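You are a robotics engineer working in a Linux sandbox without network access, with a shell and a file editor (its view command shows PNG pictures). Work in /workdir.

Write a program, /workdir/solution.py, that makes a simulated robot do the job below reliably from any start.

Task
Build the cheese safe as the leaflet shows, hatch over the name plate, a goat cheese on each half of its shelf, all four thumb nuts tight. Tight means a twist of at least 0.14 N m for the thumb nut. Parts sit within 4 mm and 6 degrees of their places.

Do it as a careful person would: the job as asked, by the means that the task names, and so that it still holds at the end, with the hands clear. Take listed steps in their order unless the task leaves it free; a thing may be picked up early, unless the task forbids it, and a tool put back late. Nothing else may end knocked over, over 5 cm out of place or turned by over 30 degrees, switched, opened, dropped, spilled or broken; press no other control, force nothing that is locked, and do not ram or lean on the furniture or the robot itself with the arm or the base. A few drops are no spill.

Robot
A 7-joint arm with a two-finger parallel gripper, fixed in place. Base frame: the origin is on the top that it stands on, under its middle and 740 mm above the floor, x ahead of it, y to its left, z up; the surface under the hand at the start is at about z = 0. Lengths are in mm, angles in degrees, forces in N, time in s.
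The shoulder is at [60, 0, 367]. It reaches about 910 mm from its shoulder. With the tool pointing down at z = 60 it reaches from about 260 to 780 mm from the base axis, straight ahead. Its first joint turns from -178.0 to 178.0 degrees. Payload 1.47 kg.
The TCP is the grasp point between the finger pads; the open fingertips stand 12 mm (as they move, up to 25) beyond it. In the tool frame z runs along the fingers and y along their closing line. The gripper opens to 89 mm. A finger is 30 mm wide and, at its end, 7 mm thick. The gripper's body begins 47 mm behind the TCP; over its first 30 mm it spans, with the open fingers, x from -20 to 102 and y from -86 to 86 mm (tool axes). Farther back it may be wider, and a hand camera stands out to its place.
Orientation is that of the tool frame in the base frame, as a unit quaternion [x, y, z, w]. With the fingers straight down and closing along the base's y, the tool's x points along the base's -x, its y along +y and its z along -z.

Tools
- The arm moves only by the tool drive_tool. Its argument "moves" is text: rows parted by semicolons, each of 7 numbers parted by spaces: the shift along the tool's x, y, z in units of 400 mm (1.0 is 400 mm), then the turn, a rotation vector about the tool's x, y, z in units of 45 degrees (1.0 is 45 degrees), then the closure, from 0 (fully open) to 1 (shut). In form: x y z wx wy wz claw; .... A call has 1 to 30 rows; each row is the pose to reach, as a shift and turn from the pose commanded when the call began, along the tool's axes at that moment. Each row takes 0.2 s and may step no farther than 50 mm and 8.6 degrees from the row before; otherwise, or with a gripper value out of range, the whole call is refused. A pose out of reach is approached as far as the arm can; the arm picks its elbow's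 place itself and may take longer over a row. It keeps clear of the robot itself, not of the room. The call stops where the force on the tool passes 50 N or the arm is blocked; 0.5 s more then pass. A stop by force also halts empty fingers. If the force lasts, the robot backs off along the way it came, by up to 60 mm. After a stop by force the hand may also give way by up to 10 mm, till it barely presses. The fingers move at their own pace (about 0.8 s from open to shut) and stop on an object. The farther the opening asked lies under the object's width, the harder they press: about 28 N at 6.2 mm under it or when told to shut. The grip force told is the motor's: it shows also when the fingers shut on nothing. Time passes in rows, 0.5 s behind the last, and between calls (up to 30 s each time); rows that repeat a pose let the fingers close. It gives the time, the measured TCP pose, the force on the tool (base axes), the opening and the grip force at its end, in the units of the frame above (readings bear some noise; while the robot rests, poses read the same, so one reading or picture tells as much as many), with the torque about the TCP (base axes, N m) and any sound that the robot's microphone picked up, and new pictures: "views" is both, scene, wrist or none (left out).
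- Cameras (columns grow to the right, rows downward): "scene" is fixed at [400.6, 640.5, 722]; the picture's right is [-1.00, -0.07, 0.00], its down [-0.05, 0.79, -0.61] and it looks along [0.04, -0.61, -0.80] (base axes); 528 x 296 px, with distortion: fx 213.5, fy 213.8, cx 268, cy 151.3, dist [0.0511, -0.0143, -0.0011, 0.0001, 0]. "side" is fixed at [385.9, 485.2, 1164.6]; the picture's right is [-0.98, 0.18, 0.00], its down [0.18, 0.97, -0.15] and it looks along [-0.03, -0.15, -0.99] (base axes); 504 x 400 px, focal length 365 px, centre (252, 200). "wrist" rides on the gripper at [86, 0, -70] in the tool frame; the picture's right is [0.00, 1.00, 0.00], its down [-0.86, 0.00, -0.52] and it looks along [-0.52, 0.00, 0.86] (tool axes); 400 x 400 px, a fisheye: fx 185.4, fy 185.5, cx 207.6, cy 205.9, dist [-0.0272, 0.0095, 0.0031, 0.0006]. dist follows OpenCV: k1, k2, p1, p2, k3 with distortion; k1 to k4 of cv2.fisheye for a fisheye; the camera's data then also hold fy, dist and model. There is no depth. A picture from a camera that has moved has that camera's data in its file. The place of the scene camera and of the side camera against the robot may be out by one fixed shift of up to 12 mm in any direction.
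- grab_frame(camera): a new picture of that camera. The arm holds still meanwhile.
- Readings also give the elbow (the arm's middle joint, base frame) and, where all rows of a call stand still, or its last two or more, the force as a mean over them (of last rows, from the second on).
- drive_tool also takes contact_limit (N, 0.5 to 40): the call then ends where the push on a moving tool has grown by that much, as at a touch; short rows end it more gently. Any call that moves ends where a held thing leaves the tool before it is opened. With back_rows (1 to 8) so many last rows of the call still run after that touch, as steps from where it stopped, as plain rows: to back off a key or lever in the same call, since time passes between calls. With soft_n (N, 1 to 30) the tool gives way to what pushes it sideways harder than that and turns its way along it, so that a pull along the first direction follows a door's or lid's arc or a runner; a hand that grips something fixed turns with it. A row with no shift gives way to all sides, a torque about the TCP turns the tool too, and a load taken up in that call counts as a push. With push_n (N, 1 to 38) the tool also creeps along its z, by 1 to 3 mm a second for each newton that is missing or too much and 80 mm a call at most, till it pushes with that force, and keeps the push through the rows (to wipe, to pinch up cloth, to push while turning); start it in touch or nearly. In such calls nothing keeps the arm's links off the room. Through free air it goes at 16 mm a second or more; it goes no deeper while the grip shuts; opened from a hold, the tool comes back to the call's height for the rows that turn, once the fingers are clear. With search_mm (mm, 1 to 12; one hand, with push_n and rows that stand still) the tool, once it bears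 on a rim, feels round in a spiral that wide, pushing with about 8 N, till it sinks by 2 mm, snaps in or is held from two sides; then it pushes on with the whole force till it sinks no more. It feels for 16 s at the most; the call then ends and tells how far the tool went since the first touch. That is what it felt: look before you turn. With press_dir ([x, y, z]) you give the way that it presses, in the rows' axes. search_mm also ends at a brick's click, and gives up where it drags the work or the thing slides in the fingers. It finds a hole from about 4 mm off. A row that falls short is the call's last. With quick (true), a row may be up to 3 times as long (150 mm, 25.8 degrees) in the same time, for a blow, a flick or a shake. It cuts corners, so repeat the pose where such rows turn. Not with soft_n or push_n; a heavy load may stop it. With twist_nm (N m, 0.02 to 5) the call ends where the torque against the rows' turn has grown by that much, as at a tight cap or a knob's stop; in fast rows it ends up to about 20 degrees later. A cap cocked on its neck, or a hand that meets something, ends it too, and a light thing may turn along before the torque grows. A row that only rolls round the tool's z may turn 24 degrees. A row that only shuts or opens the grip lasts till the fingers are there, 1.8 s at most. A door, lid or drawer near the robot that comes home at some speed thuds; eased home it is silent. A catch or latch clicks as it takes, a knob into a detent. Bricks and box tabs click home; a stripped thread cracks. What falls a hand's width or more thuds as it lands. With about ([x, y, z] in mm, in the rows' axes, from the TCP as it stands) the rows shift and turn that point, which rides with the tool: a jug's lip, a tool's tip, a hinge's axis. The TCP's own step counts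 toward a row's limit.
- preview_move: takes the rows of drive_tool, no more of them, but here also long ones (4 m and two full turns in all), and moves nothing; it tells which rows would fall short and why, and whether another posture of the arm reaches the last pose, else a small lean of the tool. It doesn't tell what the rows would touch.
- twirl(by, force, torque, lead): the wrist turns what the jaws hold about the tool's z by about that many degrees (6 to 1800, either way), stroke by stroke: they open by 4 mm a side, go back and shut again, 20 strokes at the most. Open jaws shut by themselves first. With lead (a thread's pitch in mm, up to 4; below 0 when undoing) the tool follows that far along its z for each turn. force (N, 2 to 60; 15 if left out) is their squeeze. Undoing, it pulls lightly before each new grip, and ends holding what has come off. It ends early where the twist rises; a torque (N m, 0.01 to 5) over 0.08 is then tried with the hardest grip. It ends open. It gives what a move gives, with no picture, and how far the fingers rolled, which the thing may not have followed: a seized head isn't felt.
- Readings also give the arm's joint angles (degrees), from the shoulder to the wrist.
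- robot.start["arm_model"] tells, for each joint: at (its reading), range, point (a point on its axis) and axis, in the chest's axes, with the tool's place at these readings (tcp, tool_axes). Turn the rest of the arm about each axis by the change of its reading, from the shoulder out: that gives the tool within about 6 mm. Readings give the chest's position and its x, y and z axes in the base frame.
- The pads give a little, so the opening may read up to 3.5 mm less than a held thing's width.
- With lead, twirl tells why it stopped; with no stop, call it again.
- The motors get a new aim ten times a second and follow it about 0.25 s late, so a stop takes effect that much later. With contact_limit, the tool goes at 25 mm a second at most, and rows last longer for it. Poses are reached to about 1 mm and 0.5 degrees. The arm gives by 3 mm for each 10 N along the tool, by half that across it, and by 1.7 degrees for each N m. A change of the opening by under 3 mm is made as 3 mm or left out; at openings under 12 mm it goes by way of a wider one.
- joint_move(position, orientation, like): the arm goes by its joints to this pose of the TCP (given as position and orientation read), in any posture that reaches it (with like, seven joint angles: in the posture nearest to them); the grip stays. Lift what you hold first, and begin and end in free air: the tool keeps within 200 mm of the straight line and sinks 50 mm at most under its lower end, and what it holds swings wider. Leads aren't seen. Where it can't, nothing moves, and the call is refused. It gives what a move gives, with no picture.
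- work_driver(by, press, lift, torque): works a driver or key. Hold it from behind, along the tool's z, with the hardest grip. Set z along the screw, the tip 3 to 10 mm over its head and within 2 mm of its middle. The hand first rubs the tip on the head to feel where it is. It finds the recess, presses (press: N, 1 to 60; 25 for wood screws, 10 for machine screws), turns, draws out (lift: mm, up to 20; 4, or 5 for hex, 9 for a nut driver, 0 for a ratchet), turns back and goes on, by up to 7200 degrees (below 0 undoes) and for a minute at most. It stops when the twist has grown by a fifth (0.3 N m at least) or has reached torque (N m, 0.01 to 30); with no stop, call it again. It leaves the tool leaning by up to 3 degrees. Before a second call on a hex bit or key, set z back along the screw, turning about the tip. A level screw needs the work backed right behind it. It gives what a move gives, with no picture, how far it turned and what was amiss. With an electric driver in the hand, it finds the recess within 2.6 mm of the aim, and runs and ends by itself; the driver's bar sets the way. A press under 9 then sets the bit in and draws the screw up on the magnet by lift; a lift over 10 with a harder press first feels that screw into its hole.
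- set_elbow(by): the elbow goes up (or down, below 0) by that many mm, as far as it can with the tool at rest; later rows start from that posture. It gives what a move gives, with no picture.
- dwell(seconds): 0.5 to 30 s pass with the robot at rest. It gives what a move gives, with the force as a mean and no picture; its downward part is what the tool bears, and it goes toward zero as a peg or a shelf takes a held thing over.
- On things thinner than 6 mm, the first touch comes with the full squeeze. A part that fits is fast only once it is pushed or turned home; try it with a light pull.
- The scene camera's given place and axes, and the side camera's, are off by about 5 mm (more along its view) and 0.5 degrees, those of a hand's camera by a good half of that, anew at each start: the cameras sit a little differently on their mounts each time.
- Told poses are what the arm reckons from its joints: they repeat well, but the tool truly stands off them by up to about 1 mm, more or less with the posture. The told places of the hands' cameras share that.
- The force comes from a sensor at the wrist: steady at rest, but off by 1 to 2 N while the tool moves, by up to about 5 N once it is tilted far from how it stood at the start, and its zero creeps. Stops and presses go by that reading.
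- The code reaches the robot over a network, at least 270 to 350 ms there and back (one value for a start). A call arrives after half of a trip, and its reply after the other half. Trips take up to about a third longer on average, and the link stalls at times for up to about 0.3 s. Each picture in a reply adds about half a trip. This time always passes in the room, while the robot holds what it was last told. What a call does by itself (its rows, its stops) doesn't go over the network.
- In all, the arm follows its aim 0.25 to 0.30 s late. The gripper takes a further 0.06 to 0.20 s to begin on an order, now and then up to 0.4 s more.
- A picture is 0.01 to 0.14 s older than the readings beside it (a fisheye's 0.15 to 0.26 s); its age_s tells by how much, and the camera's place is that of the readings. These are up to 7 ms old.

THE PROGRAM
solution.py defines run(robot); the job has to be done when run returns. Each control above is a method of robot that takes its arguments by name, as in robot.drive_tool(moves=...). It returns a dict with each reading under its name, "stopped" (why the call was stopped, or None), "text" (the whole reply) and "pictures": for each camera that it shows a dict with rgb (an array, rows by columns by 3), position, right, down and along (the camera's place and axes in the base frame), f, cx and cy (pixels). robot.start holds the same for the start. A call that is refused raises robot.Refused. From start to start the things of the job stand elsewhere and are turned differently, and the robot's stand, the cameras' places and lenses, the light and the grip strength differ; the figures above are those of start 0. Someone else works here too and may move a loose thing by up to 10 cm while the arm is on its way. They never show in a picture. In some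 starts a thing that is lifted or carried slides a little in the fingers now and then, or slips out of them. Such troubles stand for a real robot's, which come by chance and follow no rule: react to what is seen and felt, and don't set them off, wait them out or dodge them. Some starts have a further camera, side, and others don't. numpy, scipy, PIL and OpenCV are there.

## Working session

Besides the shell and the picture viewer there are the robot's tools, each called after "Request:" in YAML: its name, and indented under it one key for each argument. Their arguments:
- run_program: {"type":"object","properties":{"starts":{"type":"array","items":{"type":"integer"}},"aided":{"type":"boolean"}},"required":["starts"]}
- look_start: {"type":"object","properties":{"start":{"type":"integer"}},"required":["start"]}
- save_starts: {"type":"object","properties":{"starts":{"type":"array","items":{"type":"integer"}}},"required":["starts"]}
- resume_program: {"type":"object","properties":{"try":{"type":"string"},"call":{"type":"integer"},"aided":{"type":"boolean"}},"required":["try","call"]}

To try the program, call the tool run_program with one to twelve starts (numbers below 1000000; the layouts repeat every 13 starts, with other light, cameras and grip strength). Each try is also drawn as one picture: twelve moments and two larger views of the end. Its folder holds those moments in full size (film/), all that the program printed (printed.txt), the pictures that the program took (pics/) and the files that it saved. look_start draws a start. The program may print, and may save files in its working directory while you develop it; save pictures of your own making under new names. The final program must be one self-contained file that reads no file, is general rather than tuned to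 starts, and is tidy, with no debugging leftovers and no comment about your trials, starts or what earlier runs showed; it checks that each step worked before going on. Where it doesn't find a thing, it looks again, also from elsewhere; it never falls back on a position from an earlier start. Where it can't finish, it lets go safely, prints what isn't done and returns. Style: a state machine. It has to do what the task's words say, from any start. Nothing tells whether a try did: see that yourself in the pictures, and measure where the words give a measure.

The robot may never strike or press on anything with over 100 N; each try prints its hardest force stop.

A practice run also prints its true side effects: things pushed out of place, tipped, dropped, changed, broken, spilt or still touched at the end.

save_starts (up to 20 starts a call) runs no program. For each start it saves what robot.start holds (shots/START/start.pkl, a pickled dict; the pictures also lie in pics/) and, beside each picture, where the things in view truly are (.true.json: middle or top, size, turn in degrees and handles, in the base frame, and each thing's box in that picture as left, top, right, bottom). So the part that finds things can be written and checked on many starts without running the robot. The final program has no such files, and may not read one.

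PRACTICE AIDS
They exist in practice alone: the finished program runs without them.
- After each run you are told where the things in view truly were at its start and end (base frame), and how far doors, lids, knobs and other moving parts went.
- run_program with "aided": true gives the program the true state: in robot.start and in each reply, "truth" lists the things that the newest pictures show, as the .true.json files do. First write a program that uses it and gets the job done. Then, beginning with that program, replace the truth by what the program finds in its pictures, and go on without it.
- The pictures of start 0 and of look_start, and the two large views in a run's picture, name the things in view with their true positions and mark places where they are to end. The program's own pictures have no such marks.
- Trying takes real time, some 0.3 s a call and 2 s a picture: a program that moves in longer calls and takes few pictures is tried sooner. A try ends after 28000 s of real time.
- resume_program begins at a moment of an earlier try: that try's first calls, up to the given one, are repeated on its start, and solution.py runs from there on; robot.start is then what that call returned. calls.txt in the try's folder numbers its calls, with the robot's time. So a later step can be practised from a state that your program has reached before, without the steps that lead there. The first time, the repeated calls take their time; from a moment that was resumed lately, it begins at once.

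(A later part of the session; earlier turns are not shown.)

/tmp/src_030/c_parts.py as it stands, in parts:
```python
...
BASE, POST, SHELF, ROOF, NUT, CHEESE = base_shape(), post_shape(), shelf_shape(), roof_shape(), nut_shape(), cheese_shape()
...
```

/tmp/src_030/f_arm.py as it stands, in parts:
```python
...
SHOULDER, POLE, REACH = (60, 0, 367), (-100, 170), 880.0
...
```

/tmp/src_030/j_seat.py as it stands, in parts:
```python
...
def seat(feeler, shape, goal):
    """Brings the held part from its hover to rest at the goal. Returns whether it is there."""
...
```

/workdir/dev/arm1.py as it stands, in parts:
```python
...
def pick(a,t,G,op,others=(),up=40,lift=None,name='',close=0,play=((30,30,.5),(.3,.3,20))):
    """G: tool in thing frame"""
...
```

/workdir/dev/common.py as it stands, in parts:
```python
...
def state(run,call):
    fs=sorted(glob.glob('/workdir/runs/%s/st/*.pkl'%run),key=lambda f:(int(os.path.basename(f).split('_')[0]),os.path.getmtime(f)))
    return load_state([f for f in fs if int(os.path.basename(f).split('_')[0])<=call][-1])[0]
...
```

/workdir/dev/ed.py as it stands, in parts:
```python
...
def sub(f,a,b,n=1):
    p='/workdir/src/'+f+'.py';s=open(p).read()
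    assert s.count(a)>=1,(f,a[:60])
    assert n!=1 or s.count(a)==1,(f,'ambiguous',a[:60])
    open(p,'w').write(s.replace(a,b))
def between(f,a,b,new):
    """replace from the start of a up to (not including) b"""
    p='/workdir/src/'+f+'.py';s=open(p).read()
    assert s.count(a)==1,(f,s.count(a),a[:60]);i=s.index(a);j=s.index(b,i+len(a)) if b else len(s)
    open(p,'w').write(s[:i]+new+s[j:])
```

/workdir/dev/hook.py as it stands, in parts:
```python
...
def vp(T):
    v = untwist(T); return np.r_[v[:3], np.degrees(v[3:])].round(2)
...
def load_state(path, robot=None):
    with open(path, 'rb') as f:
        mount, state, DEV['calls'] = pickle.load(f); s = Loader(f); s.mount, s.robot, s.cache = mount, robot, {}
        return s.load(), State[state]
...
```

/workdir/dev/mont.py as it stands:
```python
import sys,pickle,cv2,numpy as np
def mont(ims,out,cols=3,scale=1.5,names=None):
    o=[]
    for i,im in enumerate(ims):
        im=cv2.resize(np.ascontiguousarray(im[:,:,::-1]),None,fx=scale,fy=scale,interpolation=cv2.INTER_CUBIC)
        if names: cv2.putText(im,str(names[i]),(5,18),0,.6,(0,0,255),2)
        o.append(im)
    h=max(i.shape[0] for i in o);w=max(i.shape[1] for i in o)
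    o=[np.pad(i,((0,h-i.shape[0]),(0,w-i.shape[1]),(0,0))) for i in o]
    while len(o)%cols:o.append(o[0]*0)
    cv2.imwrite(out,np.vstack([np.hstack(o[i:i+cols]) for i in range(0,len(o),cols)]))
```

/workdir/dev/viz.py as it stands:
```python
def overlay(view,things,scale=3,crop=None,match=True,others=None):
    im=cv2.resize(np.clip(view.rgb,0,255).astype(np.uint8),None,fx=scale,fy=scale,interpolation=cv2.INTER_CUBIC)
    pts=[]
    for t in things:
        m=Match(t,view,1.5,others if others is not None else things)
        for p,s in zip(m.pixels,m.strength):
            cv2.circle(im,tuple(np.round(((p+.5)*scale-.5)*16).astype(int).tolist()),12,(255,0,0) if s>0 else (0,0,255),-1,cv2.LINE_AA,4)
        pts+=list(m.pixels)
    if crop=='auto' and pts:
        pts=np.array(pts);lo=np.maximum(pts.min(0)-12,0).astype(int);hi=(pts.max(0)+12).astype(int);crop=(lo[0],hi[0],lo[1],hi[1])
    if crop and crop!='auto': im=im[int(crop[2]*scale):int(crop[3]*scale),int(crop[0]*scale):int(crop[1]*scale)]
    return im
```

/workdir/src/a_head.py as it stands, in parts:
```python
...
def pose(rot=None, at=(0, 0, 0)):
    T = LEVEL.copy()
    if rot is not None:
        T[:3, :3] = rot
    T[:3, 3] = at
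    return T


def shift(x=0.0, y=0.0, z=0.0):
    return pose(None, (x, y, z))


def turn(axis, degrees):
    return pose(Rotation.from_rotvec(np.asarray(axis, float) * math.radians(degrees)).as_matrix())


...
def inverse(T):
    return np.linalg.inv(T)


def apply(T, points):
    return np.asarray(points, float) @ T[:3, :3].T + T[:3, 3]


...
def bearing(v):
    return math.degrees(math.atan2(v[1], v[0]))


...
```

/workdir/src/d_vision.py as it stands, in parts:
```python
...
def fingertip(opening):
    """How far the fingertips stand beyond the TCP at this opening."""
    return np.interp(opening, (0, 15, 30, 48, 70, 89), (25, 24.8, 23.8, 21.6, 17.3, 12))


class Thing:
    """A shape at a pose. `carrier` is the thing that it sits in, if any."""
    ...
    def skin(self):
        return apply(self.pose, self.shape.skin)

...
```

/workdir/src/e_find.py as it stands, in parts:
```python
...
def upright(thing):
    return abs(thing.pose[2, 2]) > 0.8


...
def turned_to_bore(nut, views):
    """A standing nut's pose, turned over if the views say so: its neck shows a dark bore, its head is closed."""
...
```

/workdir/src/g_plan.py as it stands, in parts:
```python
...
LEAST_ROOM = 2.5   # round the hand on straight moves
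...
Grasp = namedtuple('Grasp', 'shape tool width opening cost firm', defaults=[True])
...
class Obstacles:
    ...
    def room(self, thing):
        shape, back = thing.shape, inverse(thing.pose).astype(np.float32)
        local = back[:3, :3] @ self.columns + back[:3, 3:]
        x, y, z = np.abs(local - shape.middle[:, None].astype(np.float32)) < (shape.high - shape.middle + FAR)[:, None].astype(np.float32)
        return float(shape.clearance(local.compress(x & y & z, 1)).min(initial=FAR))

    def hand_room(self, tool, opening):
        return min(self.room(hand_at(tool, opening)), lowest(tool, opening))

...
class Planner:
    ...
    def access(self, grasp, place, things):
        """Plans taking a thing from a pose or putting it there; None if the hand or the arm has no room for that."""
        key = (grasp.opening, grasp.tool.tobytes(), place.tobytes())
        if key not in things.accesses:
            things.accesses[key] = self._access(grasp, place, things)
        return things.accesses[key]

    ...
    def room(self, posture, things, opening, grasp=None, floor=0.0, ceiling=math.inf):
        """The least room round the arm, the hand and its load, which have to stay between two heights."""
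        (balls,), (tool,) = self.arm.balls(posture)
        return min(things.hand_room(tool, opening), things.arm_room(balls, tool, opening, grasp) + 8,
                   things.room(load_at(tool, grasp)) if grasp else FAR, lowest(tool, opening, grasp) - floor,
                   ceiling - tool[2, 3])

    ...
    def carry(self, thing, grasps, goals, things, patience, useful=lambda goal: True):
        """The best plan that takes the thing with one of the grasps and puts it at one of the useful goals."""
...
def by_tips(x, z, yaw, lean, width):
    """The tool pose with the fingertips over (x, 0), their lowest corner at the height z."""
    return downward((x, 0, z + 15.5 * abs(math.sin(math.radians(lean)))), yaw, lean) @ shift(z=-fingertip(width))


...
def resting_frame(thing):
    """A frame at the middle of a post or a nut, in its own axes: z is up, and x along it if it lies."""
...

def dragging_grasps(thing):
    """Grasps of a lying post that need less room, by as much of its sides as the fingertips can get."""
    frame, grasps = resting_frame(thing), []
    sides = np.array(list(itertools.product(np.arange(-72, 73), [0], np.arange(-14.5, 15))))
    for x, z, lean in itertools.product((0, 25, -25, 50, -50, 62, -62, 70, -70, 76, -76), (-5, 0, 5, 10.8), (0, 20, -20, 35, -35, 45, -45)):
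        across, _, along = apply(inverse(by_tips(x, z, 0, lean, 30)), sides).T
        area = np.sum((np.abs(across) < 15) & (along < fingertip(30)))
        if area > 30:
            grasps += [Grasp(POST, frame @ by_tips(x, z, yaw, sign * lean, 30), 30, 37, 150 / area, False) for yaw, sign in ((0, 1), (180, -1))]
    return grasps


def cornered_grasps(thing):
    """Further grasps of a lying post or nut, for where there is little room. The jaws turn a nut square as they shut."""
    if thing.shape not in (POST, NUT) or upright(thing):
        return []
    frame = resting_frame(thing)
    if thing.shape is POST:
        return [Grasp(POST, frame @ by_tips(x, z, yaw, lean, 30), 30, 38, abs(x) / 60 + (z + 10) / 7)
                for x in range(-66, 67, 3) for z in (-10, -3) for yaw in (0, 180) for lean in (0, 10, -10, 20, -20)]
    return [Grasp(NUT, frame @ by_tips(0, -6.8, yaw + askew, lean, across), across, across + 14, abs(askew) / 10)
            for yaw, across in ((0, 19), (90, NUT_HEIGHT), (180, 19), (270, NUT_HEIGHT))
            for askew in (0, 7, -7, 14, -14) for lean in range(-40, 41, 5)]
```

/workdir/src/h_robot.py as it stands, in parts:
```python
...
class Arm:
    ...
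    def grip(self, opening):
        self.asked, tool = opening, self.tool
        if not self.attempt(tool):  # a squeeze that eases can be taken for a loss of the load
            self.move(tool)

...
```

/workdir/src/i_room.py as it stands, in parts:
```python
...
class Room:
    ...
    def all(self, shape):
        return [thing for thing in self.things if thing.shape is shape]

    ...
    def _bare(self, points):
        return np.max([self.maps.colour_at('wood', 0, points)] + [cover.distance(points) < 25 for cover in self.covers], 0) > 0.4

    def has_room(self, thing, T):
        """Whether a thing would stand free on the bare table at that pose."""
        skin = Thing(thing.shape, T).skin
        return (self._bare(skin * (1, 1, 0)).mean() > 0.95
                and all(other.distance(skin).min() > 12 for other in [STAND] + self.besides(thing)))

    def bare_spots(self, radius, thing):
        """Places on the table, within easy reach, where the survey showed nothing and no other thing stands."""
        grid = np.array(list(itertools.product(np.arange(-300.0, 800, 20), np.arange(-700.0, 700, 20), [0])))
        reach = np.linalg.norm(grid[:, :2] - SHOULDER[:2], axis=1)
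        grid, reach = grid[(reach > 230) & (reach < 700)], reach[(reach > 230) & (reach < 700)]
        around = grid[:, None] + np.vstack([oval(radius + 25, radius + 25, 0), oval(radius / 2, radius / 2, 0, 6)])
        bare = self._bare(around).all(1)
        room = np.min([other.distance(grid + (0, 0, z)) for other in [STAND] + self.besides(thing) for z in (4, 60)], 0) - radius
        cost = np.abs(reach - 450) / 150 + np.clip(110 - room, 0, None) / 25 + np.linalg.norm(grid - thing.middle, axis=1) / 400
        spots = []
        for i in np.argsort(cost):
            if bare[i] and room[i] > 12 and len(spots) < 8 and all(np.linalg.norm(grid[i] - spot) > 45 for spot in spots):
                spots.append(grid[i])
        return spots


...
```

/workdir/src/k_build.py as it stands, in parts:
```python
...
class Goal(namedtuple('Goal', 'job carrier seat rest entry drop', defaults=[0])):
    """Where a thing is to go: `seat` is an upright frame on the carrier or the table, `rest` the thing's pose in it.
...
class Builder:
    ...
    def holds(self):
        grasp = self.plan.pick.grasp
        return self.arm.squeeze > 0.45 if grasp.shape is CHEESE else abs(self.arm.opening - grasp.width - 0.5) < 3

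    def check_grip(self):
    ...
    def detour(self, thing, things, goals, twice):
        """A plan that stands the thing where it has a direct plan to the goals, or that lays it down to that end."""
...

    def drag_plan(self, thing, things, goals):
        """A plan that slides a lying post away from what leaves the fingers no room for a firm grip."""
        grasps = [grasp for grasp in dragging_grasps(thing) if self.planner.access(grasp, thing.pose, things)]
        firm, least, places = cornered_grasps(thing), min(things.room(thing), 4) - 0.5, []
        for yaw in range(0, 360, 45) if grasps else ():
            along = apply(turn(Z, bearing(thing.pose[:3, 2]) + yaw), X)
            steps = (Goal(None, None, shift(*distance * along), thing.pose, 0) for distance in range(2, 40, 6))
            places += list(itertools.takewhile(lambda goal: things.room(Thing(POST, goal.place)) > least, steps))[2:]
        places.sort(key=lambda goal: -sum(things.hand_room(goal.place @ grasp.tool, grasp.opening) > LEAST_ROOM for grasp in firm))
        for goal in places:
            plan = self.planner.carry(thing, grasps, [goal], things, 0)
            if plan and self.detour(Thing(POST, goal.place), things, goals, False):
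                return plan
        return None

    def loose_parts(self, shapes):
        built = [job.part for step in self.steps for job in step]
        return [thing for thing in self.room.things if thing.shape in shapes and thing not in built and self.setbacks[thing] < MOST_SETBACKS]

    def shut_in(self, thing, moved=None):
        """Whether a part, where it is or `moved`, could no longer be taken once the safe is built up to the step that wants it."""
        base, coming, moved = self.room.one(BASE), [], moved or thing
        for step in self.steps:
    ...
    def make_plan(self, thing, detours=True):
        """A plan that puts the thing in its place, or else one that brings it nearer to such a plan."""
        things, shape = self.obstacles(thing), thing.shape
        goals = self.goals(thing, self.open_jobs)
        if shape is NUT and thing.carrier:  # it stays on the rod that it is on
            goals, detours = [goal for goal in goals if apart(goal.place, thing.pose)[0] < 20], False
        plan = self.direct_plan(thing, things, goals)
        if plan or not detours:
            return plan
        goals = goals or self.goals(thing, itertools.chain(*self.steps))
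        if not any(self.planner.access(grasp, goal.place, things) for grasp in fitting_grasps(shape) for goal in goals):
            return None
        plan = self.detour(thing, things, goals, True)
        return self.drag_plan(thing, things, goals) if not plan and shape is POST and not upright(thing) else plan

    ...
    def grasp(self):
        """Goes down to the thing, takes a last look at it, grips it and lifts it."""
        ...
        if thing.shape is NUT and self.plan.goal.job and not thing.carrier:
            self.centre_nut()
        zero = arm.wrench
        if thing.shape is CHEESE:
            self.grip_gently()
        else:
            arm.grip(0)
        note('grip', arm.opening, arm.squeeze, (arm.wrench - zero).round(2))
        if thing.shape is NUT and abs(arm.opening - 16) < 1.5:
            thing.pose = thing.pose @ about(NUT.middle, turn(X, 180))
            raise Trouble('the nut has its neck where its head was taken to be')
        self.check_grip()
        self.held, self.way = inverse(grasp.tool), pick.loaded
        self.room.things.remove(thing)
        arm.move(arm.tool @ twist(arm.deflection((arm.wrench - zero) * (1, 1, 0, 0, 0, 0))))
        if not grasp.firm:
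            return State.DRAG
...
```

View /workdir/v/a.png

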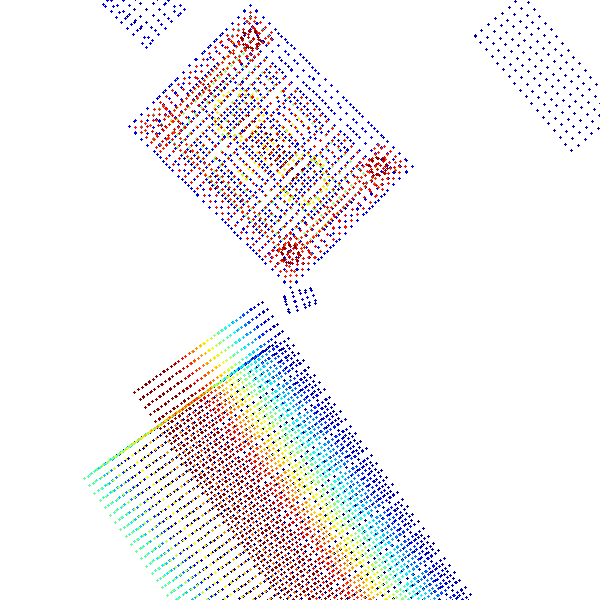

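```bash
cd /workdir; cat > /tmp/e2.py <<'EOF'
exec(open('/workdir/dev/ed.py').read())
between('g_plan','def dragging_grasps(thing):','def cornered_grasps(thing):','''def dragging_grasps(thing):
    """Grasps of a lying post or nut that need less room, by as much of its sides as the fingertips can get."""
    frame, grasps = resting_frame(thing), []
    if thing.shape is POST:
        length, half, least, width, opening, yaws = 72, 14.5, 30, 30, 37, [0]
        spots = itertools.product((0, 25, -25, 50, -50, 62, -62, 70, -70, 76, -76), (-5, 0, 5, 10.8), (0, 20, -20, 35, -35, 45, -45))
    else:
        length, half, least, width, opening, yaws = 7, 6.5, 70, 25, 46, range(0, 180, 15)
        spots = itertools.product((0, 6, -6, 12, -12), [-6.8], range(-60, 61, 10))
    sides = np.array(list(itertools.product(np.arange(-length, length + 1), [0], np.arange(-half, half + 1))))
    for x, z, lean in spots:
        across, _, along = apply(inverse(by_tips(x, z, 0, lean, width)), sides).T
        area = np.sum((np.abs(across) < 15) & (along < fingertip(width)))
        if area > least:
            grasps += [Grasp(thing.shape, frame @ turn(Z, yaw) @ by_tips(x, z, flip, sign * lean, width), width, opening, 150 / area, False)
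                       for yaw in yaws for flip, sign in ((0, 1), (180, -1))]
    return grasps


''')
between('k_build','    def drag_plan(self','    def loose_parts(','''    def drag_plan(self, thing, things, goals):
        """A plan that slides a lying post or nut away from what leaves the fingers no room for a firm grip."""
        shape = thing.shape
        grasps = [grasp for grasp in dragging_grasps(thing) if self.planner.access(grasp, thing.pose, things)]
        firm, least, slides = cornered_grasps(thing), min(things.room(thing), 4) - 0.5, []
        for yaw in range(0, 360, 45 if shape is POST else 30) if grasps else ():
            along, free = apply(turn(Z, bearing(thing.pose[:3, 2]) + yaw), X), grasps
            for distance in range(2, 40 if shape is POST else 100, 6):
                goal = Goal(None, None, shift(*distance * along), thing.pose, 0)
                free = [grasp for grasp in free if things.hand_room(goal.place @ grasp.tool, grasp.width) > LEAST_ROOM]
                if not free or things.room(Thing(shape, goal.place)) <= least:
                    break
                if distance > 10 and (shape is POST or self.room.has_room(thing, goal.place)):
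                    slides.append((goal, free))
        slides.sort(key=lambda slide: -sum(things.hand_room(slide[0].place @ grasp.tool, grasp.opening) > LEAST_ROOM for grasp in firm))
        for goal, free in slides[:40]:
            plan = self.planner.carry(thing, free, [goal], things, 0)
            if plan and self.detour(Thing(shape, goal.place), things, goals, shape is NUT):
                return plan
        return None

''')
sub('k_build','''if not plan and shape is POST and not upright(thing) else plan''','''if not plan and shape in (POST, NUT) and not upright(thing) else plan''')
sub('k_build','''        return self.arm.squeeze > 0.45 if grasp.shape is CHEESE else abs(self.arm.opening - grasp.width - 0.5) < 3
''','''        if grasp.shape is CHEESE:
            return self.arm.squeeze > 0.45
        return abs(self.arm.opening - grasp.width - 0.5) < (12 if grasp.shape is NUT and not grasp.firm else 3)
''')
sub('k_build','''if thing.shape is NUT and abs(arm.opening - 16) < 1.5:''','''if thing.shape is NUT and grasp.firm and abs(arm.opening - 16) < 1.5:''')
EOF
python /tmp/e2.py; cat dev/ed.py; cat > dev/t93.py <<'EOF'
exec(open('/workdir/dev/common.py').read())
b=load_state('/workdir/runs/030_start90/st/2002_CHOOSE.pkl')[0]
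nut=[n for n in b.room.all(NUT) if not n.carrier][0]
t=time.time();p=b.make_plan(nut);print(time.time()-t)
if p: print(p.pick.grasp.firm,vp(nut.pose@p.pick.grasp.tool),p.goal.seat[:3,3],p.cost,p.pick.grasp.cost)
import re
for l in open('/workdir/runs/030_start92/trace.txt'):
    if l.startswith('DRAG'): c=int(l.split()[2]);print(l)
b=[load_state(f)[0] for f in glob.glob('/workdir/runs/030_start92/st/%d_DRAG.pkl'%c)][0]
print('was',b.plan.goal.seat[:3,3],vp(b.plan.pick.grasp.tool))
b.thing.pose=b.plan.pick.place;b.room.things.append(b.thing);b.held=None
t=time.time();p=b.make_plan(b.thing);print(time.time()-t)
if p: print(p.pick.grasp.firm,p.goal.seat[:3,3],vp(p.pick.grasp.tool))
for f,ex in (('030_start87',None),):
  for g in sorted(glob.glob('/workdir/runs/%s/st/*_GRASP.pkl'%f),key=lambda f:int(os.path.basename(f).split('_')[0])):
    b=load_state(g)[0]
    if b.thing.shape is NUT and upright(b.thing) and not b.thing.carrier: print(os.path.basename(g),b.thing.pose[2,2].round(),turned_to_bore(b.thing,b.views)[2,2].round())
EOF
python dev/t93.py
```

```text
import sys
def sub(f,a,b,n=1):
    p='/workdir/src/'+f+'.py';s=open(p).read()
    assert s.count(a)>=1,(f,a[:60])
    assert n!=1 or s.count(a)==1,(f,'ambiguous',a[:60])
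    open(p,'w').write(s.replace(a,b))
def between(f,a,b,new):
    """replace from the start of a up to (not including) b"""
    p='/workdir/src/'+f+'.py';s=open(p).read()
    assert s.count(a)==1,(f,s.count(a),a[:60]);i=s.index(a);j=s.index(b,i+len(a)) if b else len(s)
    open(p,'w').write(s[:i]+new+s[j:])
14.153468608856201
False [ 460.95 -178.97   30.83 -159.04   61.52   28.04] [ 95.75 -20.86   0.  ] 5.593869667074344 1.5957446808510638
DRAG call 167 t 299 cpu 62

was [17.57 19.16  0.  ] [  0.   -33.39 148.15 -94.15  94.15  49.01]
3.4910879135131836
False [17.57 19.16  0.  ] [  0.   -33.39 148.15 -94.15  94.15  49.01]
1463_GRASP.pkl 1.0 1.0
1589_GRASP.pkl 1.0 1.0
1689_GRASP.pkl 1.0 -1.0
2175_GRASP.pkl 1.0 -1.0
2664_GRASP.pkl 1.0 -1.0
```

```bash
cd /workdir; grep -n "plan nut" runs/030_start8[0234689]/trace.txt | sed 's/runs.030_start//; s/trace.txt:[0-9]*://' | cut -c1-130 | head -70; cat dev/smoke.py | head -50; tail -25 dev/hook.py
```

```text
80/  [141] plan nut None cost 6.1 (-17.73 -0 13 -127.29 -0.01 -127.26) (80 446 9)
80/  [1385] plan nut None cost 4.0 (-17.74 0 15.98 127.2 -0.02 127.34) (550 -230 9)
80/  [1423] plan nut None cost 6.2 (-22.21 0.01 30.04 159.59 -0.04 83.23) (540 -240 0)
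80/  [1466] plan nut front left nut cost 0.5 (0 0 32 180 0 0) (536 -38 176)
80/  [1539] plan nut None cost 4.9 (-22.21 -0.01 30.04 -159.6 -0.02 -83.22) (500 160 0)
80/  [1581] plan nut front right nut cost 0.8 (0 0 32 180 0 0) (408 89 175)
80/  [1658] plan nut None cost 4.9 (-22.21 -0.01 30.04 -159.59 -0.02 -83.24) (520 160 0)
80/  [1700] plan nut back left nut cost 0.9 (0 0 32 180 0 0) (449 -126 174)
80/  [1781] plan nut None cost 5.0 (-22.2 0 30.05 159.62 -0 83.19) (80 460 0)
80/  [1822] plan nut back right nut cost 1.3 (0 0 32 46.59 -173.87 -0) (322 2 175)
80/  [1844] plan nut None cost 5.4 (-22.16 0 30.11 159.73 -0.01 82.97) (100 460 0)
80/  [1887] plan nut back right nut cost 1.3 (0 0 32 46.59 -173.87 -0) (322 2 175)
82/  [1371] plan nut None cost 4.9 (-21.74 13.72 14.03 82.43 42.96 42.84) (-130 410 9)
82/  [1413] plan nut None cost 4.5 (-16.08 -0.01 39.11 -0.04 160.18 0.01) (-100 420 0)
82/  [1455] plan nut front left nut cost 2.0 (0 0 32 127.28 127.28 0) (553 250 175)
82/  [1532] plan nut None cost 5.0 (-21.56 -0.01 24.45 -147.57 -0.02 -103.05) (400 -26 9)
82/  [1576] plan nut None cost 4.6 (-19.99 -0 36.08 -0 144.94 0) (420 -60 0)
82/  [1624] plan nut front right nut cost 1.9 (0 0 32 155.88 90 0) (375 270 175)
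82/  [1708] plan nut None cost 5.2 (-20.99 8.2 13.94 77.51 54.19 54.41) (-110 410 9)
82/  [1733] plan nut None cost 5.3 (-21.03 8.17 13.92 77.45 54.2 54.5) (-110 410 9)
83/  [1454] plan nut None cost 4.5 (-20.98 -8.22 13.9 -77.48 54.06 -54.42) (406 260 9)
83/  [1495] plan nut None cost 4.2 (-20.07 0 36.09 0 144.98 -0) (420 280 0)
83/  [1538] plan nut front left nut cost 0.9 (0 0 32 180 0 0) (297 -400 174)
83/  [1616] plan nut None cost 4.5 (-20.09 0 35.99 0 144.69 -0) (420 260 0)
83/  [1659] plan nut front right nut cost 1.0 (0 0 32 180 0 0) (298 -221 175)
83/  [1735] plan nut None cost 5.3 (-22.22 0 30.05 159.62 -0.01 83.2) (420 260 0)
83/  [1780] plan nut back left nut cost 1.0 (0 0 32 180 0 0) (173 -401 174)
83/  [1858] plan nut None cost 4.5 (-21.14 8.19 13.98 77.57 54.27 54.36) (434 260 9)
83/  [1899] plan nut None cost 5.9 (-20 0 36.06 0 144.91 -0) (420 280 0)
83/  [1942] plan nut back right nut cost 2.2 (0 0 32 173.87 46.59 0) (174 -220 176)
84/  [1406] plan nut None cost 4.4 (-20.99 -8.19 14.01 -77.61 54.35 -54.33) (90 430 9)
84/  [1446] plan nut None cost 4.7 (-19.97 -0 36.1 -0 145 0) (100 440 0)
84/  [1489] plan nut front left nut cost 1.0 (0 0 32 180 0 0) (567 -9 175)
84/  [1571] plan nut None cost 6.1 (-22.19 0 30.07 159.66 -0.01 83.12) (100 440 0)
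84/  [1614] plan nut front right nut cost 1.0 (0 0 32 180 0 0) (428 107 175)
84/  [1693] plan nut None cost 3.8 (-19.99 0 36.07 0.01 144.93 -0) (100 440 0)
84/  [1735] plan nut back left nut cost 1.1 (0 0 32 127.28 127.28 0) (487 -104 175)
84/  [1746] plan nut None cost 4.4 (-19.93 -0.01 36.13 -0.04 145.1 0.01) (40 440 0)
84/  [1787] plan nut back left nut cost 1.0 (0 0 32 127.28 127.28 0) (487 -104 175)
84/  [1874] plan nut None cost 8.0 (-22.16 -0.01 30.11 -159.72 -0.03 -82.98) (100 440 0)
84/  [1922] plan nut back right nut cost 1.2 (0 0 32 127.28 127.28 0) (348 13 175)
86/  [1365] plan nut None cost 4.4 (-21.55 0 7.59 0 69.96 -0) (614 -160 9)
86/  [1407] plan nut None cost 7.4 (-22.24 0 30.08 159.68 -0 83.09) (580 -180 0)
86/  [1450] plan nut front left nut cost 0.6 (0 0 32 180 0 0) (360 -222 175)
86/  [1531] plan nut None cost 4.3 (-21.54 -0.01 7.55 -0.02 69.84 0.03) (140 454 9)
86/  [1574] plan nut None cost 6.9 (-22.22 -0 30.02 -159.57 -0 -83.28) (140 440 0)
86/  [1620] plan nut front right nut cost 0.9 (0 0 32 180 0 0) (468 -78 174)
86/  [1698] plan nut None cost 3.8 (-20.07 -0 36.01 -0 144.74 0) (520 60 0)
86/  [1740] plan nut back right nut cost 0.9 (0 0 32 180 0 0) (370 -4 175)
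86/  [1819] plan nut None cost 5.2 (-22.25 -0 30.11 -159.74 -0.01 -82.96) (520 60 0)
86/  [1861] plan nut back left nut cost 2.2 (0 0 32 90 -155.88 -0) (261 -147 176)
88/  [1588] plan nut None cost 5.2 (-19.62 -19.61 13.97 33.72 107.22 107.28) (474 -180 9)
88/  [1634] plan nut None cost 6.1 (-20 -0 33.07 -0 144.92 0) (460 -180 0)
88/  [1661] plan nut None cost 6.3 (-22.36 -0 30.06 -159.65 -0 -83.14) (460 -180 0)
88/  [1704] plan nut front left nut cost 1.0 (0 0 32 180 0 0) (489 -30 174)
88/  [1777] plan nut None cost 4.5 (-17.9 -0 13.01 -127.3 -0 -127.26) (470 -170 9)
88/  [1819] plan nut None cost 5.0 (-20.11 -0.02 35.97 -0.07 144.64 0.02) (460 -180 0)
88/  [1859] plan nut front right nut cost 0.9 (0 0 32 180 0 0) (496 149 174)
88/  [1940] plan nut None cost 4.0 (-19.92 -0.01 36.14 -0.04 145.14 0.01) (420 300 0)
88/  [1982] plan nut back right nut cost 0.8 (0 0 32 180 0 0) (373 154 175)
88/  [2058] plan nut None cost 4.4 (-17.73 -0 13.02 -0 90.08 0) (420 286 9)
88/  [2098] plan nut None cost 3.8 (-19.91 -0.02 36.15 -0.08 145.14 0.02) (420 300 0)
88/  [2139] plan nut back left nut cost 0.9 (0 0 32 173.87 46.59 0) (365 -26 175)
89/  [1382] plan nut None cost 5.7 (-22.24 0.01 29.99 159.51 -0.03 83.39) (560 -220 0)
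89/  [1424] plan nut front left nut cost 0.5 (0 0 32 180 0 0) (429 43 175)
89/  [1508] plan nut None cost 4.6 (-21.55 0 4.61 0 69.99 -0) (140 454 9)
89/  [1551] plan nut None cost 6.9 (-22.33 -0 30.03 -159.58 -0 -83.28) (140 440 0)
89/  [1595] plan nut back right nut cost 0.9 (0 0 32 180 0 0) (395 -173 175)
89/  [1677] plan nut None cost 4.4 (-21.01 8.18 13.99 77.58 54.32 54.36) (150 450 9)
89/  [1718] plan nut None cost 6.2 (-22.39 0 30.03 159.58 -0.02 83.26) (140 440 0)
# offline smoke test of the seat routines with a fake arm
exec(open('/workdir/dev/common.py').read())
class FA:
    wrench=np.zeros(6);tool=downward((400,0,200),0);n=0;floor=0;fast=False;rolled=0
    def move(s,*T,**o):
        for t in T:
            d=untwist(inverse(s.tool)@t)[5]; s.tool=t; z=(s.tool@held)[2,3]-s.floor
            if z<0: s.rolled+=math.degrees(d); s.fast|=s.rolled>400
        s.n+=1;s.wrench=np.r_[0,0,(-z if s.fast else max(0,-z))/0.3,0,0,0]
    deflection=Arm.deflection
    opening=19
    def feel(s): pass
    def grip(s,o): pass
for st in leaflet_steps():
    j=st[0];g=fitting_grasps(j.shape)[0];held=inverse(g.tool);a=FA();a.tool=shift(400,0,j.entry+HOVER+UNSEEN_SLIDE.get(j.shape,0))@g.tool
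    f=Feeler(a,held,shift(400))
    if j.shape is NUT: a.floor=6.3; print(start_nut(f,20,40),a.n,a.rolled)
    else: print(j.name,seat(f,j.shape,Goal(j,1,j.seat,LEVEL,j.entry)),a.n)

class GA(FA):
    measured=property(lambda s:s.tool)
    def move(s,*T,**o):
        s.tool=T[-1];s.n+=1;z=apply(s.tool@true,[[-half,0,0],[half,0,0]])[:,2].min()-100
        s.wrench=np.r_[0,0,max(0,-z)/0.5,0,0,0]
for sh in (SHORT_SCREEN,HATCH):
  for k,sl,sw in ((0,0,0),(50,5,4),(121,9,-8)):
    g=fitting_grasps(sh)[k];held=inverse(g.tool);half=sh.high[0];true=shift(z=14+sl)@turn(Y,sw)@shift(z=-14)@held
    a=GA();a.tool=shift(400,0,133)@g.tool;h=gauge_panel(Feeler(a,held,shift(400)),sh,held,10,10.5,100);print(vp(inverse(true)@h),a.n)
    with contextlib.redirect_stdout(out):
        try:
            if 'arm_model' in robot.start and not RESUME: Builder(robot).run()
            else:
                path = RESUME['path'] if 'path' in RESUME else min(RESUME['paths'], key=lambda p: np.linalg.norm(load_state(p)[0].arm.posture - robot.start['joint angles']))
                b, state = load_state(path, robot); b.run(State[RESUME['state']] if 'state' in RESUME else state)
        except SystemExit: pass
        except Exception: traceback.print_exc(file=out)
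    pickle.dump((DEV['log'], DEV['pics']), open('log.pkl', 'wb')); out.close()
    L = open('trace.txt').read().split('\n')
    import resource
    print('\n'.join([l[:110] for l in L[:-3] if l[:1].islower()][-4:] + [l[:110] for l in L[-3:]]), resource.getrusage(0).ru_maxrss // 1000, 'MB')
def skipping():
    _choose = Builder.choose
    def choose(s):
        st = _choose(s)
        if st is State.RETIRE and s.open_jobs:
            for j in s.open_jobs: j.part = True; print('skipped', j.name)
            return State.CHOOSE
        return st
    Builder.choose = choose
def only(*keep):
    global leaflet_steps
    _steps = leaflet_steps
    leaflet_steps = lambda: [s for i, s in enumerate(_steps()) if i in keep]
```

```bash
cd /workdir; cat > dev/t94.py <<'EOF'
exec(open('/workdir/dev/common.py').read())
ims=[]
for run,call in (('030_start82',1365),('030_start84',1400),('030_start86',1525),('030_start88',1580)):
    b=state(run,call)
    xs,ys=np.meshgrid(np.arange(-400,1000,4.),np.arange(800,-800,-4.))
    P=np.stack([xs,ys,0*xs],-1)
    w=b.room._bare(P.reshape(-1,3)).reshape(xs.shape)
    im=np.repeat((w*200).astype(np.uint8)[...,None],3,2).copy()
    uv=lambda p:(int((p[0]+400)/4),int((800-p[1])/4))
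    for t in b.room.things:
        for p in t.skin[::7]: cv2.circle(im,uv(p),0,(0,0,255),-1)
    for n in b.loose_parts([NUT]):
        cv2.circle(im,uv(n.middle),4,(255,0,0),-1)
        for s in b.room.bare_spots(NUT.radius,n)[:3]: cv2.circle(im,uv(s),2,(0,160,0),-1)
    ims.append(im)
cv2.imwrite('/workdir/v/a.png',np.hstack(ims)[:,:,::-1])
EOF
python dev/t94.py
```

```text
(no output)
```

View /workdir/v/a.png

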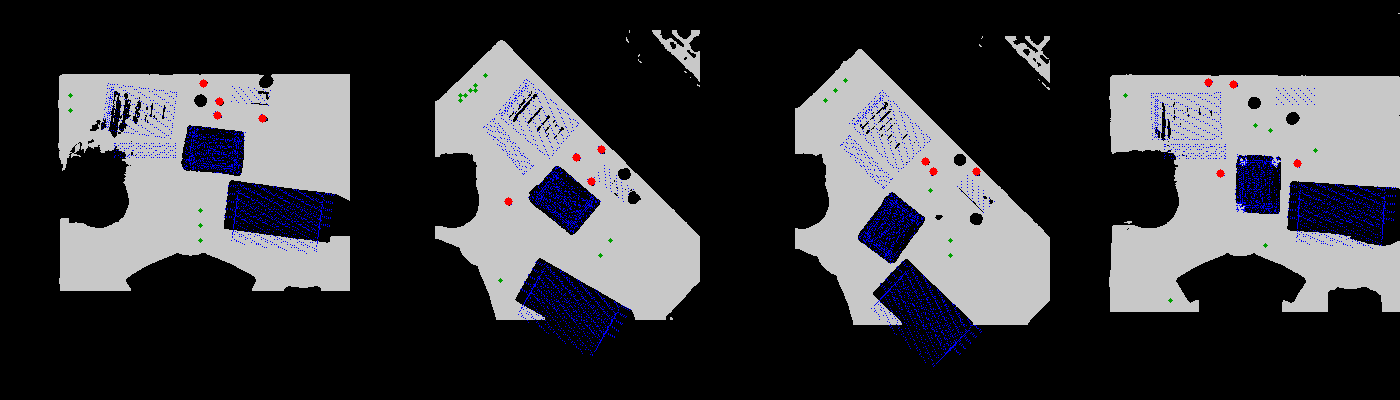

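```bash
cd /workdir; sed -n 1,30p src/a_head.py; cat > /tmp/e3.py <<'EOF'
exec(open('/workdir/dev/ed.py').read())
between('i_room','        grid = np.array(list(itertools.product(np.arange(-300.0','        around = grid','''        grid = np.array(list(itertools.product(np.arange(-600.0, 1200, 20), np.arange(-900.0, 900, 20), [0])))
        table = cv2.morphologyEx(self._bare(grid).reshape(90, 90).astype(np.uint8), cv2.MORPH_CLOSE, np.ones((13, 13)))
        reach = np.linalg.norm(grid[:, :2] - SHOULDER[:2], axis=1)
        inland = 20 * cv2.distanceTransform(table, cv2.DIST_L2, 5).ravel()
        grid, reach, inland = (values[(reach > 230) & (reach < 700) & (inland > 0)] for values in (grid, reach, inland))
''')
sub('i_room','''        spots = []
        for i in np.argsort(cost):
            if bare[i] and room[i] > 12 and len(spots) < 8 and''','''        if thing.shape is NUT:  # it rolls, so it is best kept away from the table's edge
            cost += np.clip(190 - inland, 0, None) / 45
        spots = []
        for i in np.argsort(cost):
            if bare[i] and room[i] > 12 and len(spots) < (12 if thing.shape is NUT else 8) and''')
EOF
python /tmp/e3.py; python dev/t94.py; cat dev/dry.py
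```

```text
"""Builds the cheese safe of the leaflet.

A state machine (class Builder) works through the leaflet's steps. Parts are found and measured by fitting edge
models to pictures of the wrist camera, moves are planned against those models, and joints are made by touch.
Lengths are in mm, angles in degrees, forces in N; a pose is a 4 x 4 matrix.
"""
import copy
import enum
import functools
import itertools
import math
from collections import Counter, namedtuple

import cv2
import numpy as np
from scipy import ndimage
from scipy.spatial import cKDTree
from scipy.spatial.transform import Rotation

X, Y, Z = np.eye(3)
LEVEL = np.eye(4)


class Trouble(Exception):
    """A step did not work as planned."""


class OutOfReach(Trouble):
    """The arm could not take the tool where it was wanted."""

# dry run of the planning: perfect vision, perfect joints
exec(open('/workdir/dev/common.py').read())
class FakeView:
    def __init__(s,T): s.tool=T; s.eye=apply(T,CAMERA[:3,3])
LOG=[]
def note(*a):
    if a[0]=='plan': LOG.append(a); os.environ.get('V') and print(*map(fmt,a),round(B.obstacles(B.thing).hand_room(B.plan.put.loaded.tools[0],B.plan.put.grasp.opening),1))
    if a[0]=='shun': print(*map(fmt,a))
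    if a[0]=='centre': LOG.append((0,'cent',1,'cost %d'%a[1]))
def _attempt(s,*targets,step=25,**o):
    for T in targets:
        n=int(apart(s.tool,T)[0]/20+apart(s.tool,T)[1]/5)+1;A=s.tool
        for i in range(n):
            q,ok=s.kinematics.solve(blend(A,T,(i+1)/n),s.posture,15,False)
            if apart(s.kinematics.chain(q)[0][0],blend(A,T,(i+1)/n))[0]>2: s.stopped=None;return False
            s.posture=q[0];s.tool=blend(A,T,(i+1)/n)
    return True
def _swing(s,P): s.posture=np.array(P[-1]);s.tool=s.kinematics.chain(s.posture)[0][0];s.stopped=None;return True
def _grip(s,o): s.asked=o;s.opening=max(o,B.plan.pick.grasp.width if B.plan and o<B.plan.pick.grasp.width else 0);s.squeeze=3 if s.opening>o else 0
Arm.attempt,Arm.swing,Arm.grip,Arm.look=_attempt,_swing,_grip,lambda s:FakeView(s.tool)
fit=settle=support=lambda *a,**k:0.8
Room.refind=Room.in_place=lambda *a:True
Builder.measure_load=lambda s,v:Thing(s.thing.shape,v.tool@s.held)
Builder.tighten=lambda s:State.RELEASE
gauge_panel=lambda f,*a:f.held
Arm.feel=lambda s:None
turned_to_grooves=lambda p,*a:p.pose
Builder.sighted=False
Builder.grip_gently=lambda s:s.arm.grip(0)
def start_nut(f,a,b): LOG.append((0,'roll',1,'cost %d'%(a+b)));f.go(LEVEL);return True
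def seat(f,shape,goal): f.go(LEVEL);return True
class Wood:
    def __init__(s,o,st,m): s.origin,s.step,s.m=o,st,m.astype(np.float32)
    def colours(s,*a): return s.m
    colour_at=Maps.colour_at
def world(n):
    global B
    B=load_state('/workdir/dev/w/%d_s.pkl'%n)[0];B.room.maps=Wood(*pickle.load(open('/workdir/dev/w/%d.pkl'%n,'rb')));B.steps=leaflet_steps();B.arm.kinematics.shunned=[];B.planner=Planner(B.planner.arm);B.room.covers=[Thing(t.shape,t.pose) for t in B.room.things if t.shape in (ROOF,SHELF)];return B
def dry(n,seed=0,flip=False):
    b=world(n);rng=np.random.default_rng(seed);LOG.clear();t0=time.process_time()
    if flip: b.room.one(BASE).pose=b.room.one(BASE).pose@turn(Z,180)
    for t in b.room.all(NUT) if seed else (): t.pose=about(t.middle,turn(Z,rng.uniform(0,360)))@t.pose
    def checkpoint(b,st):
        if st in (State.RETIRE,State.SURVEY): raise SystemExit
    globals()['checkpoint']=checkpoint
    try: b.run(State.CHOOSE)
    except SystemExit: pass
    print(n,'cpu %.0f'%(time.process_time()-t0),' '.join(('%s'%a[1].split()[0][:4] if a[2] else '>'+a[1][:4])+a[3][5:] for a in LOG),'LEFT',[j.name for j in b.open_jobs],flush=True)
    if b.open_jobs:
        m,b.room.maps,b.views=b.room.maps,None,[];save_state(b,State.CHOOSE,'/workdir/dev/w/%d_f.pkl'%n);b.room.maps=m
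def failed(n):
    global B
    B=load_state('/workdir/dev/w/%d_f.pkl'%n)[0];B.room.maps=Wood(*pickle.load(open('/workdir/dev/w/%d.pkl'%n,'rb')));return B
if __name__=='__main__' and sys.argv[0].endswith('dry.py'):
    for a in sys.argv[1:]: dry(*map(int,a.split(',')))
```

View /workdir/v/a.png

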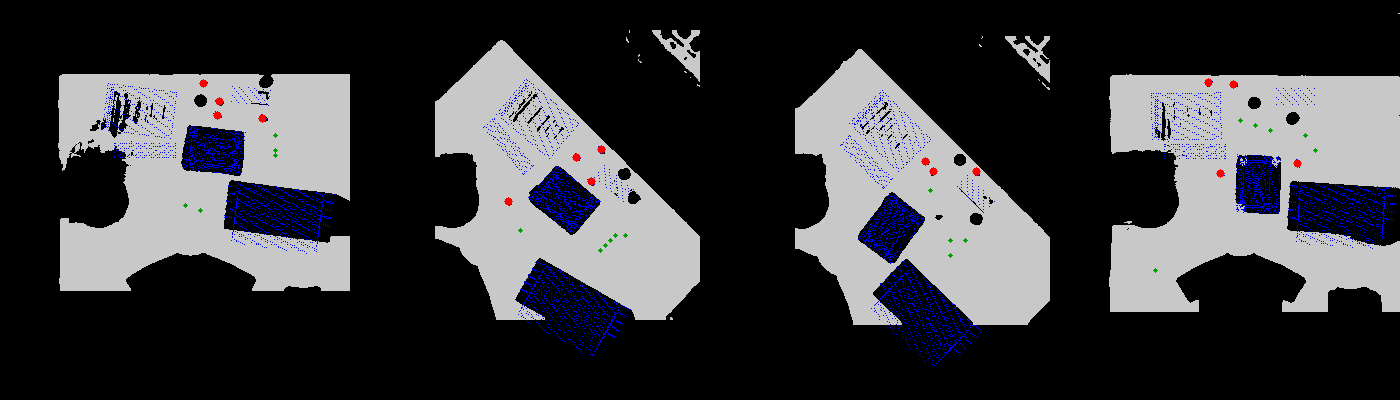

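```bash
cd /workdir; export OMP_NUM_THREADS=1; python dev/smoke.py 2>&1 | tail -14 | cut -c1-100; (python dev/dry.py 1 4 6 8 10 12 > /tmp/d1.txt 2>&1 &) ; (python dev/dry.py 0 2,0,1 3 5 7 9 11 > /tmp/d2.txt 2>&1 &)
```

```text
  [0] rest True -0 (0 0 6.7)
hatch True 81
  [0] gauge (-0 0 1.35 -0 0 0)
[ 0. -0.  0. -0. -0.  0.] 46
  [0] gauge (4.46 -0 -3.16 0 -4.43 0)
[ 0.04  0.    0.8  -0.   -0.43 -0.  ] 39
  [0] gauge (7.54 0 -7.68 0 -7.18 -0)
[-4.13  0.    1.35  0.    0.82  0.  ] 32
  [0] gauge (0 0 1.34 -0 -0 0)
[-0. -0.  0. -0. -0.  0.] 46
  [0] gauge (11.97 0 -3.13 0 -4.13 -0)
[ 0.    0.    0.57 -0.   -0.13 -0.  ] 39
  [0] gauge (13.97 -0 -8.86 0 -4.75 0)
[-12.96   0.     0.34   0.     3.25   0.  ] 30
```

```bash
cd /workdir; grep -n "note(\|checkpoint(\|vp(\|before\b" src/*.py | cut -c1-150
```

```text
src/d_vision.py:218:        before, middle, after, strength, steps = slope[:, :-2], slope[:, 1:-1], slope[:, 2:], strength[:, 1:-1], steps[1:-4] + 0.7
src/d_vision.py:219:        peaks = (middle >= before) & (middle > after) & view.shows(self.pixels[:, None] + self.normal[:, None] * steps[:, None])
src/d_vision.py:222:        bend = np.minimum(before[best] - 2 * middle[best] + after[best], -1e-6)
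src/d_vision.py:223:        self.offset = steps[best[1]] + np.clip(0.25 * (before[best] - after[best]) / bend, -0.25, 0.25)
src/e_find.py:157:    note('grooves', marks)
src/h_robot.py:80:            for before, after in itertools.pairwise(stops):
src/h_robot.py:81:                tools = self.kinematics.chain(np.linspace(before, after, 7))[0]
src/h_robot.py:86:                    note('refused', before.round(), after.round())
src/h_robot.py:91:                    note('astray', arrived, self.posture, after.round())
src/h_robot.py:209:        note('pull', lift, self.force[2])
src/i_room.py:38:                note('fixture', shape.name, [round(pair[0], 2) for pair in found], thing and thing.pose[:2, 3])
src/i_room.py:56:                note('leads', shape.name, [(round(score, 2), thing.middle.round()) for score, thing in found if thing in leads])
src/i_room.py:109:        note('refind', thing.shape.name, round(score, 2), thing.middle.round(1), np.round(apart(known, thing.pose), 1))
src/i_room.py:122:        note('placed', thing.shape.name, round(score, 2), vp(inverse(thing.pose) @ seen.pose))
src/i_room.py:175:    note('facing', np.round(scores, 2))
src/j_seat.py:11:    note('rest', borne, round(feeler.height, 1), feeler.force.round(1))
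src/j_seat.py:45:    note('gauge', vp(inverse(gripped) @ held))
src/j_seat.py:84:        note('nut at', landed, round(feeler.height, 2), feeler.force, offset[:2, 3], feeler.offset[:2, 3], back, ahead)
src/k_build.py:63:            checkpoint(self, state)
src/k_build.py:90:        note('shun', self.arm.posture, posture.round(), bool(path))
src/k_build.py:135:        note('in hand', round(score, 2), vp(inverse(pad) @ thing.pose @ self.plan.pick.grasp.tool @ shift(z=14)), self.arm.opening,
src/k_build.py:144:        note('carrier', round(score, 2), vp(inverse(known) @ carrier.pose))
src/k_build.py:155:        note('centre', room)
src/k_build.py:170:            note('soft', opening, self.arm.opening, self.arm.squeeze)
src/k_build.py:310:        note('drop', self.plan.goal.drop)
src/k_build.py:337:            note('mount', vp(arm.mount))
src/k_build.py:398:        note('plan', thing.shape.name, self.plan.goal.job and self.plan.goal.job.name, 'cost %.1f' % self.plan.cost, vp(self.plan.p
src/k_build.py:413:        before = goal.carrier.pose
src/k_build.py:415:        note('sight', round(score, 2), vp(inverse(before) @ goal.carrier.pose))
src/k_build.py:433:        note('last look', round(score, 2), np.round(apart(thing.pose, pick.place), 1))
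src/k_build.py:447:        note('grip', arm.opening, arm.squeeze, (arm.wrench - zero).round(2))
src/k_build.py:464:        """Slides the thing over the table as far as it goes easily. It is measured anew before it is taken."""
src/k_build.py:511:        note('seat', seated, 'height %.1f' % feeler.height, vp(feeler.offset), feeler.force.round(1))
src/k_build.py:533:            note('twirl', arm.rolled, arm.posture, arm.wrench, height - arm.tool[2, 3])
```

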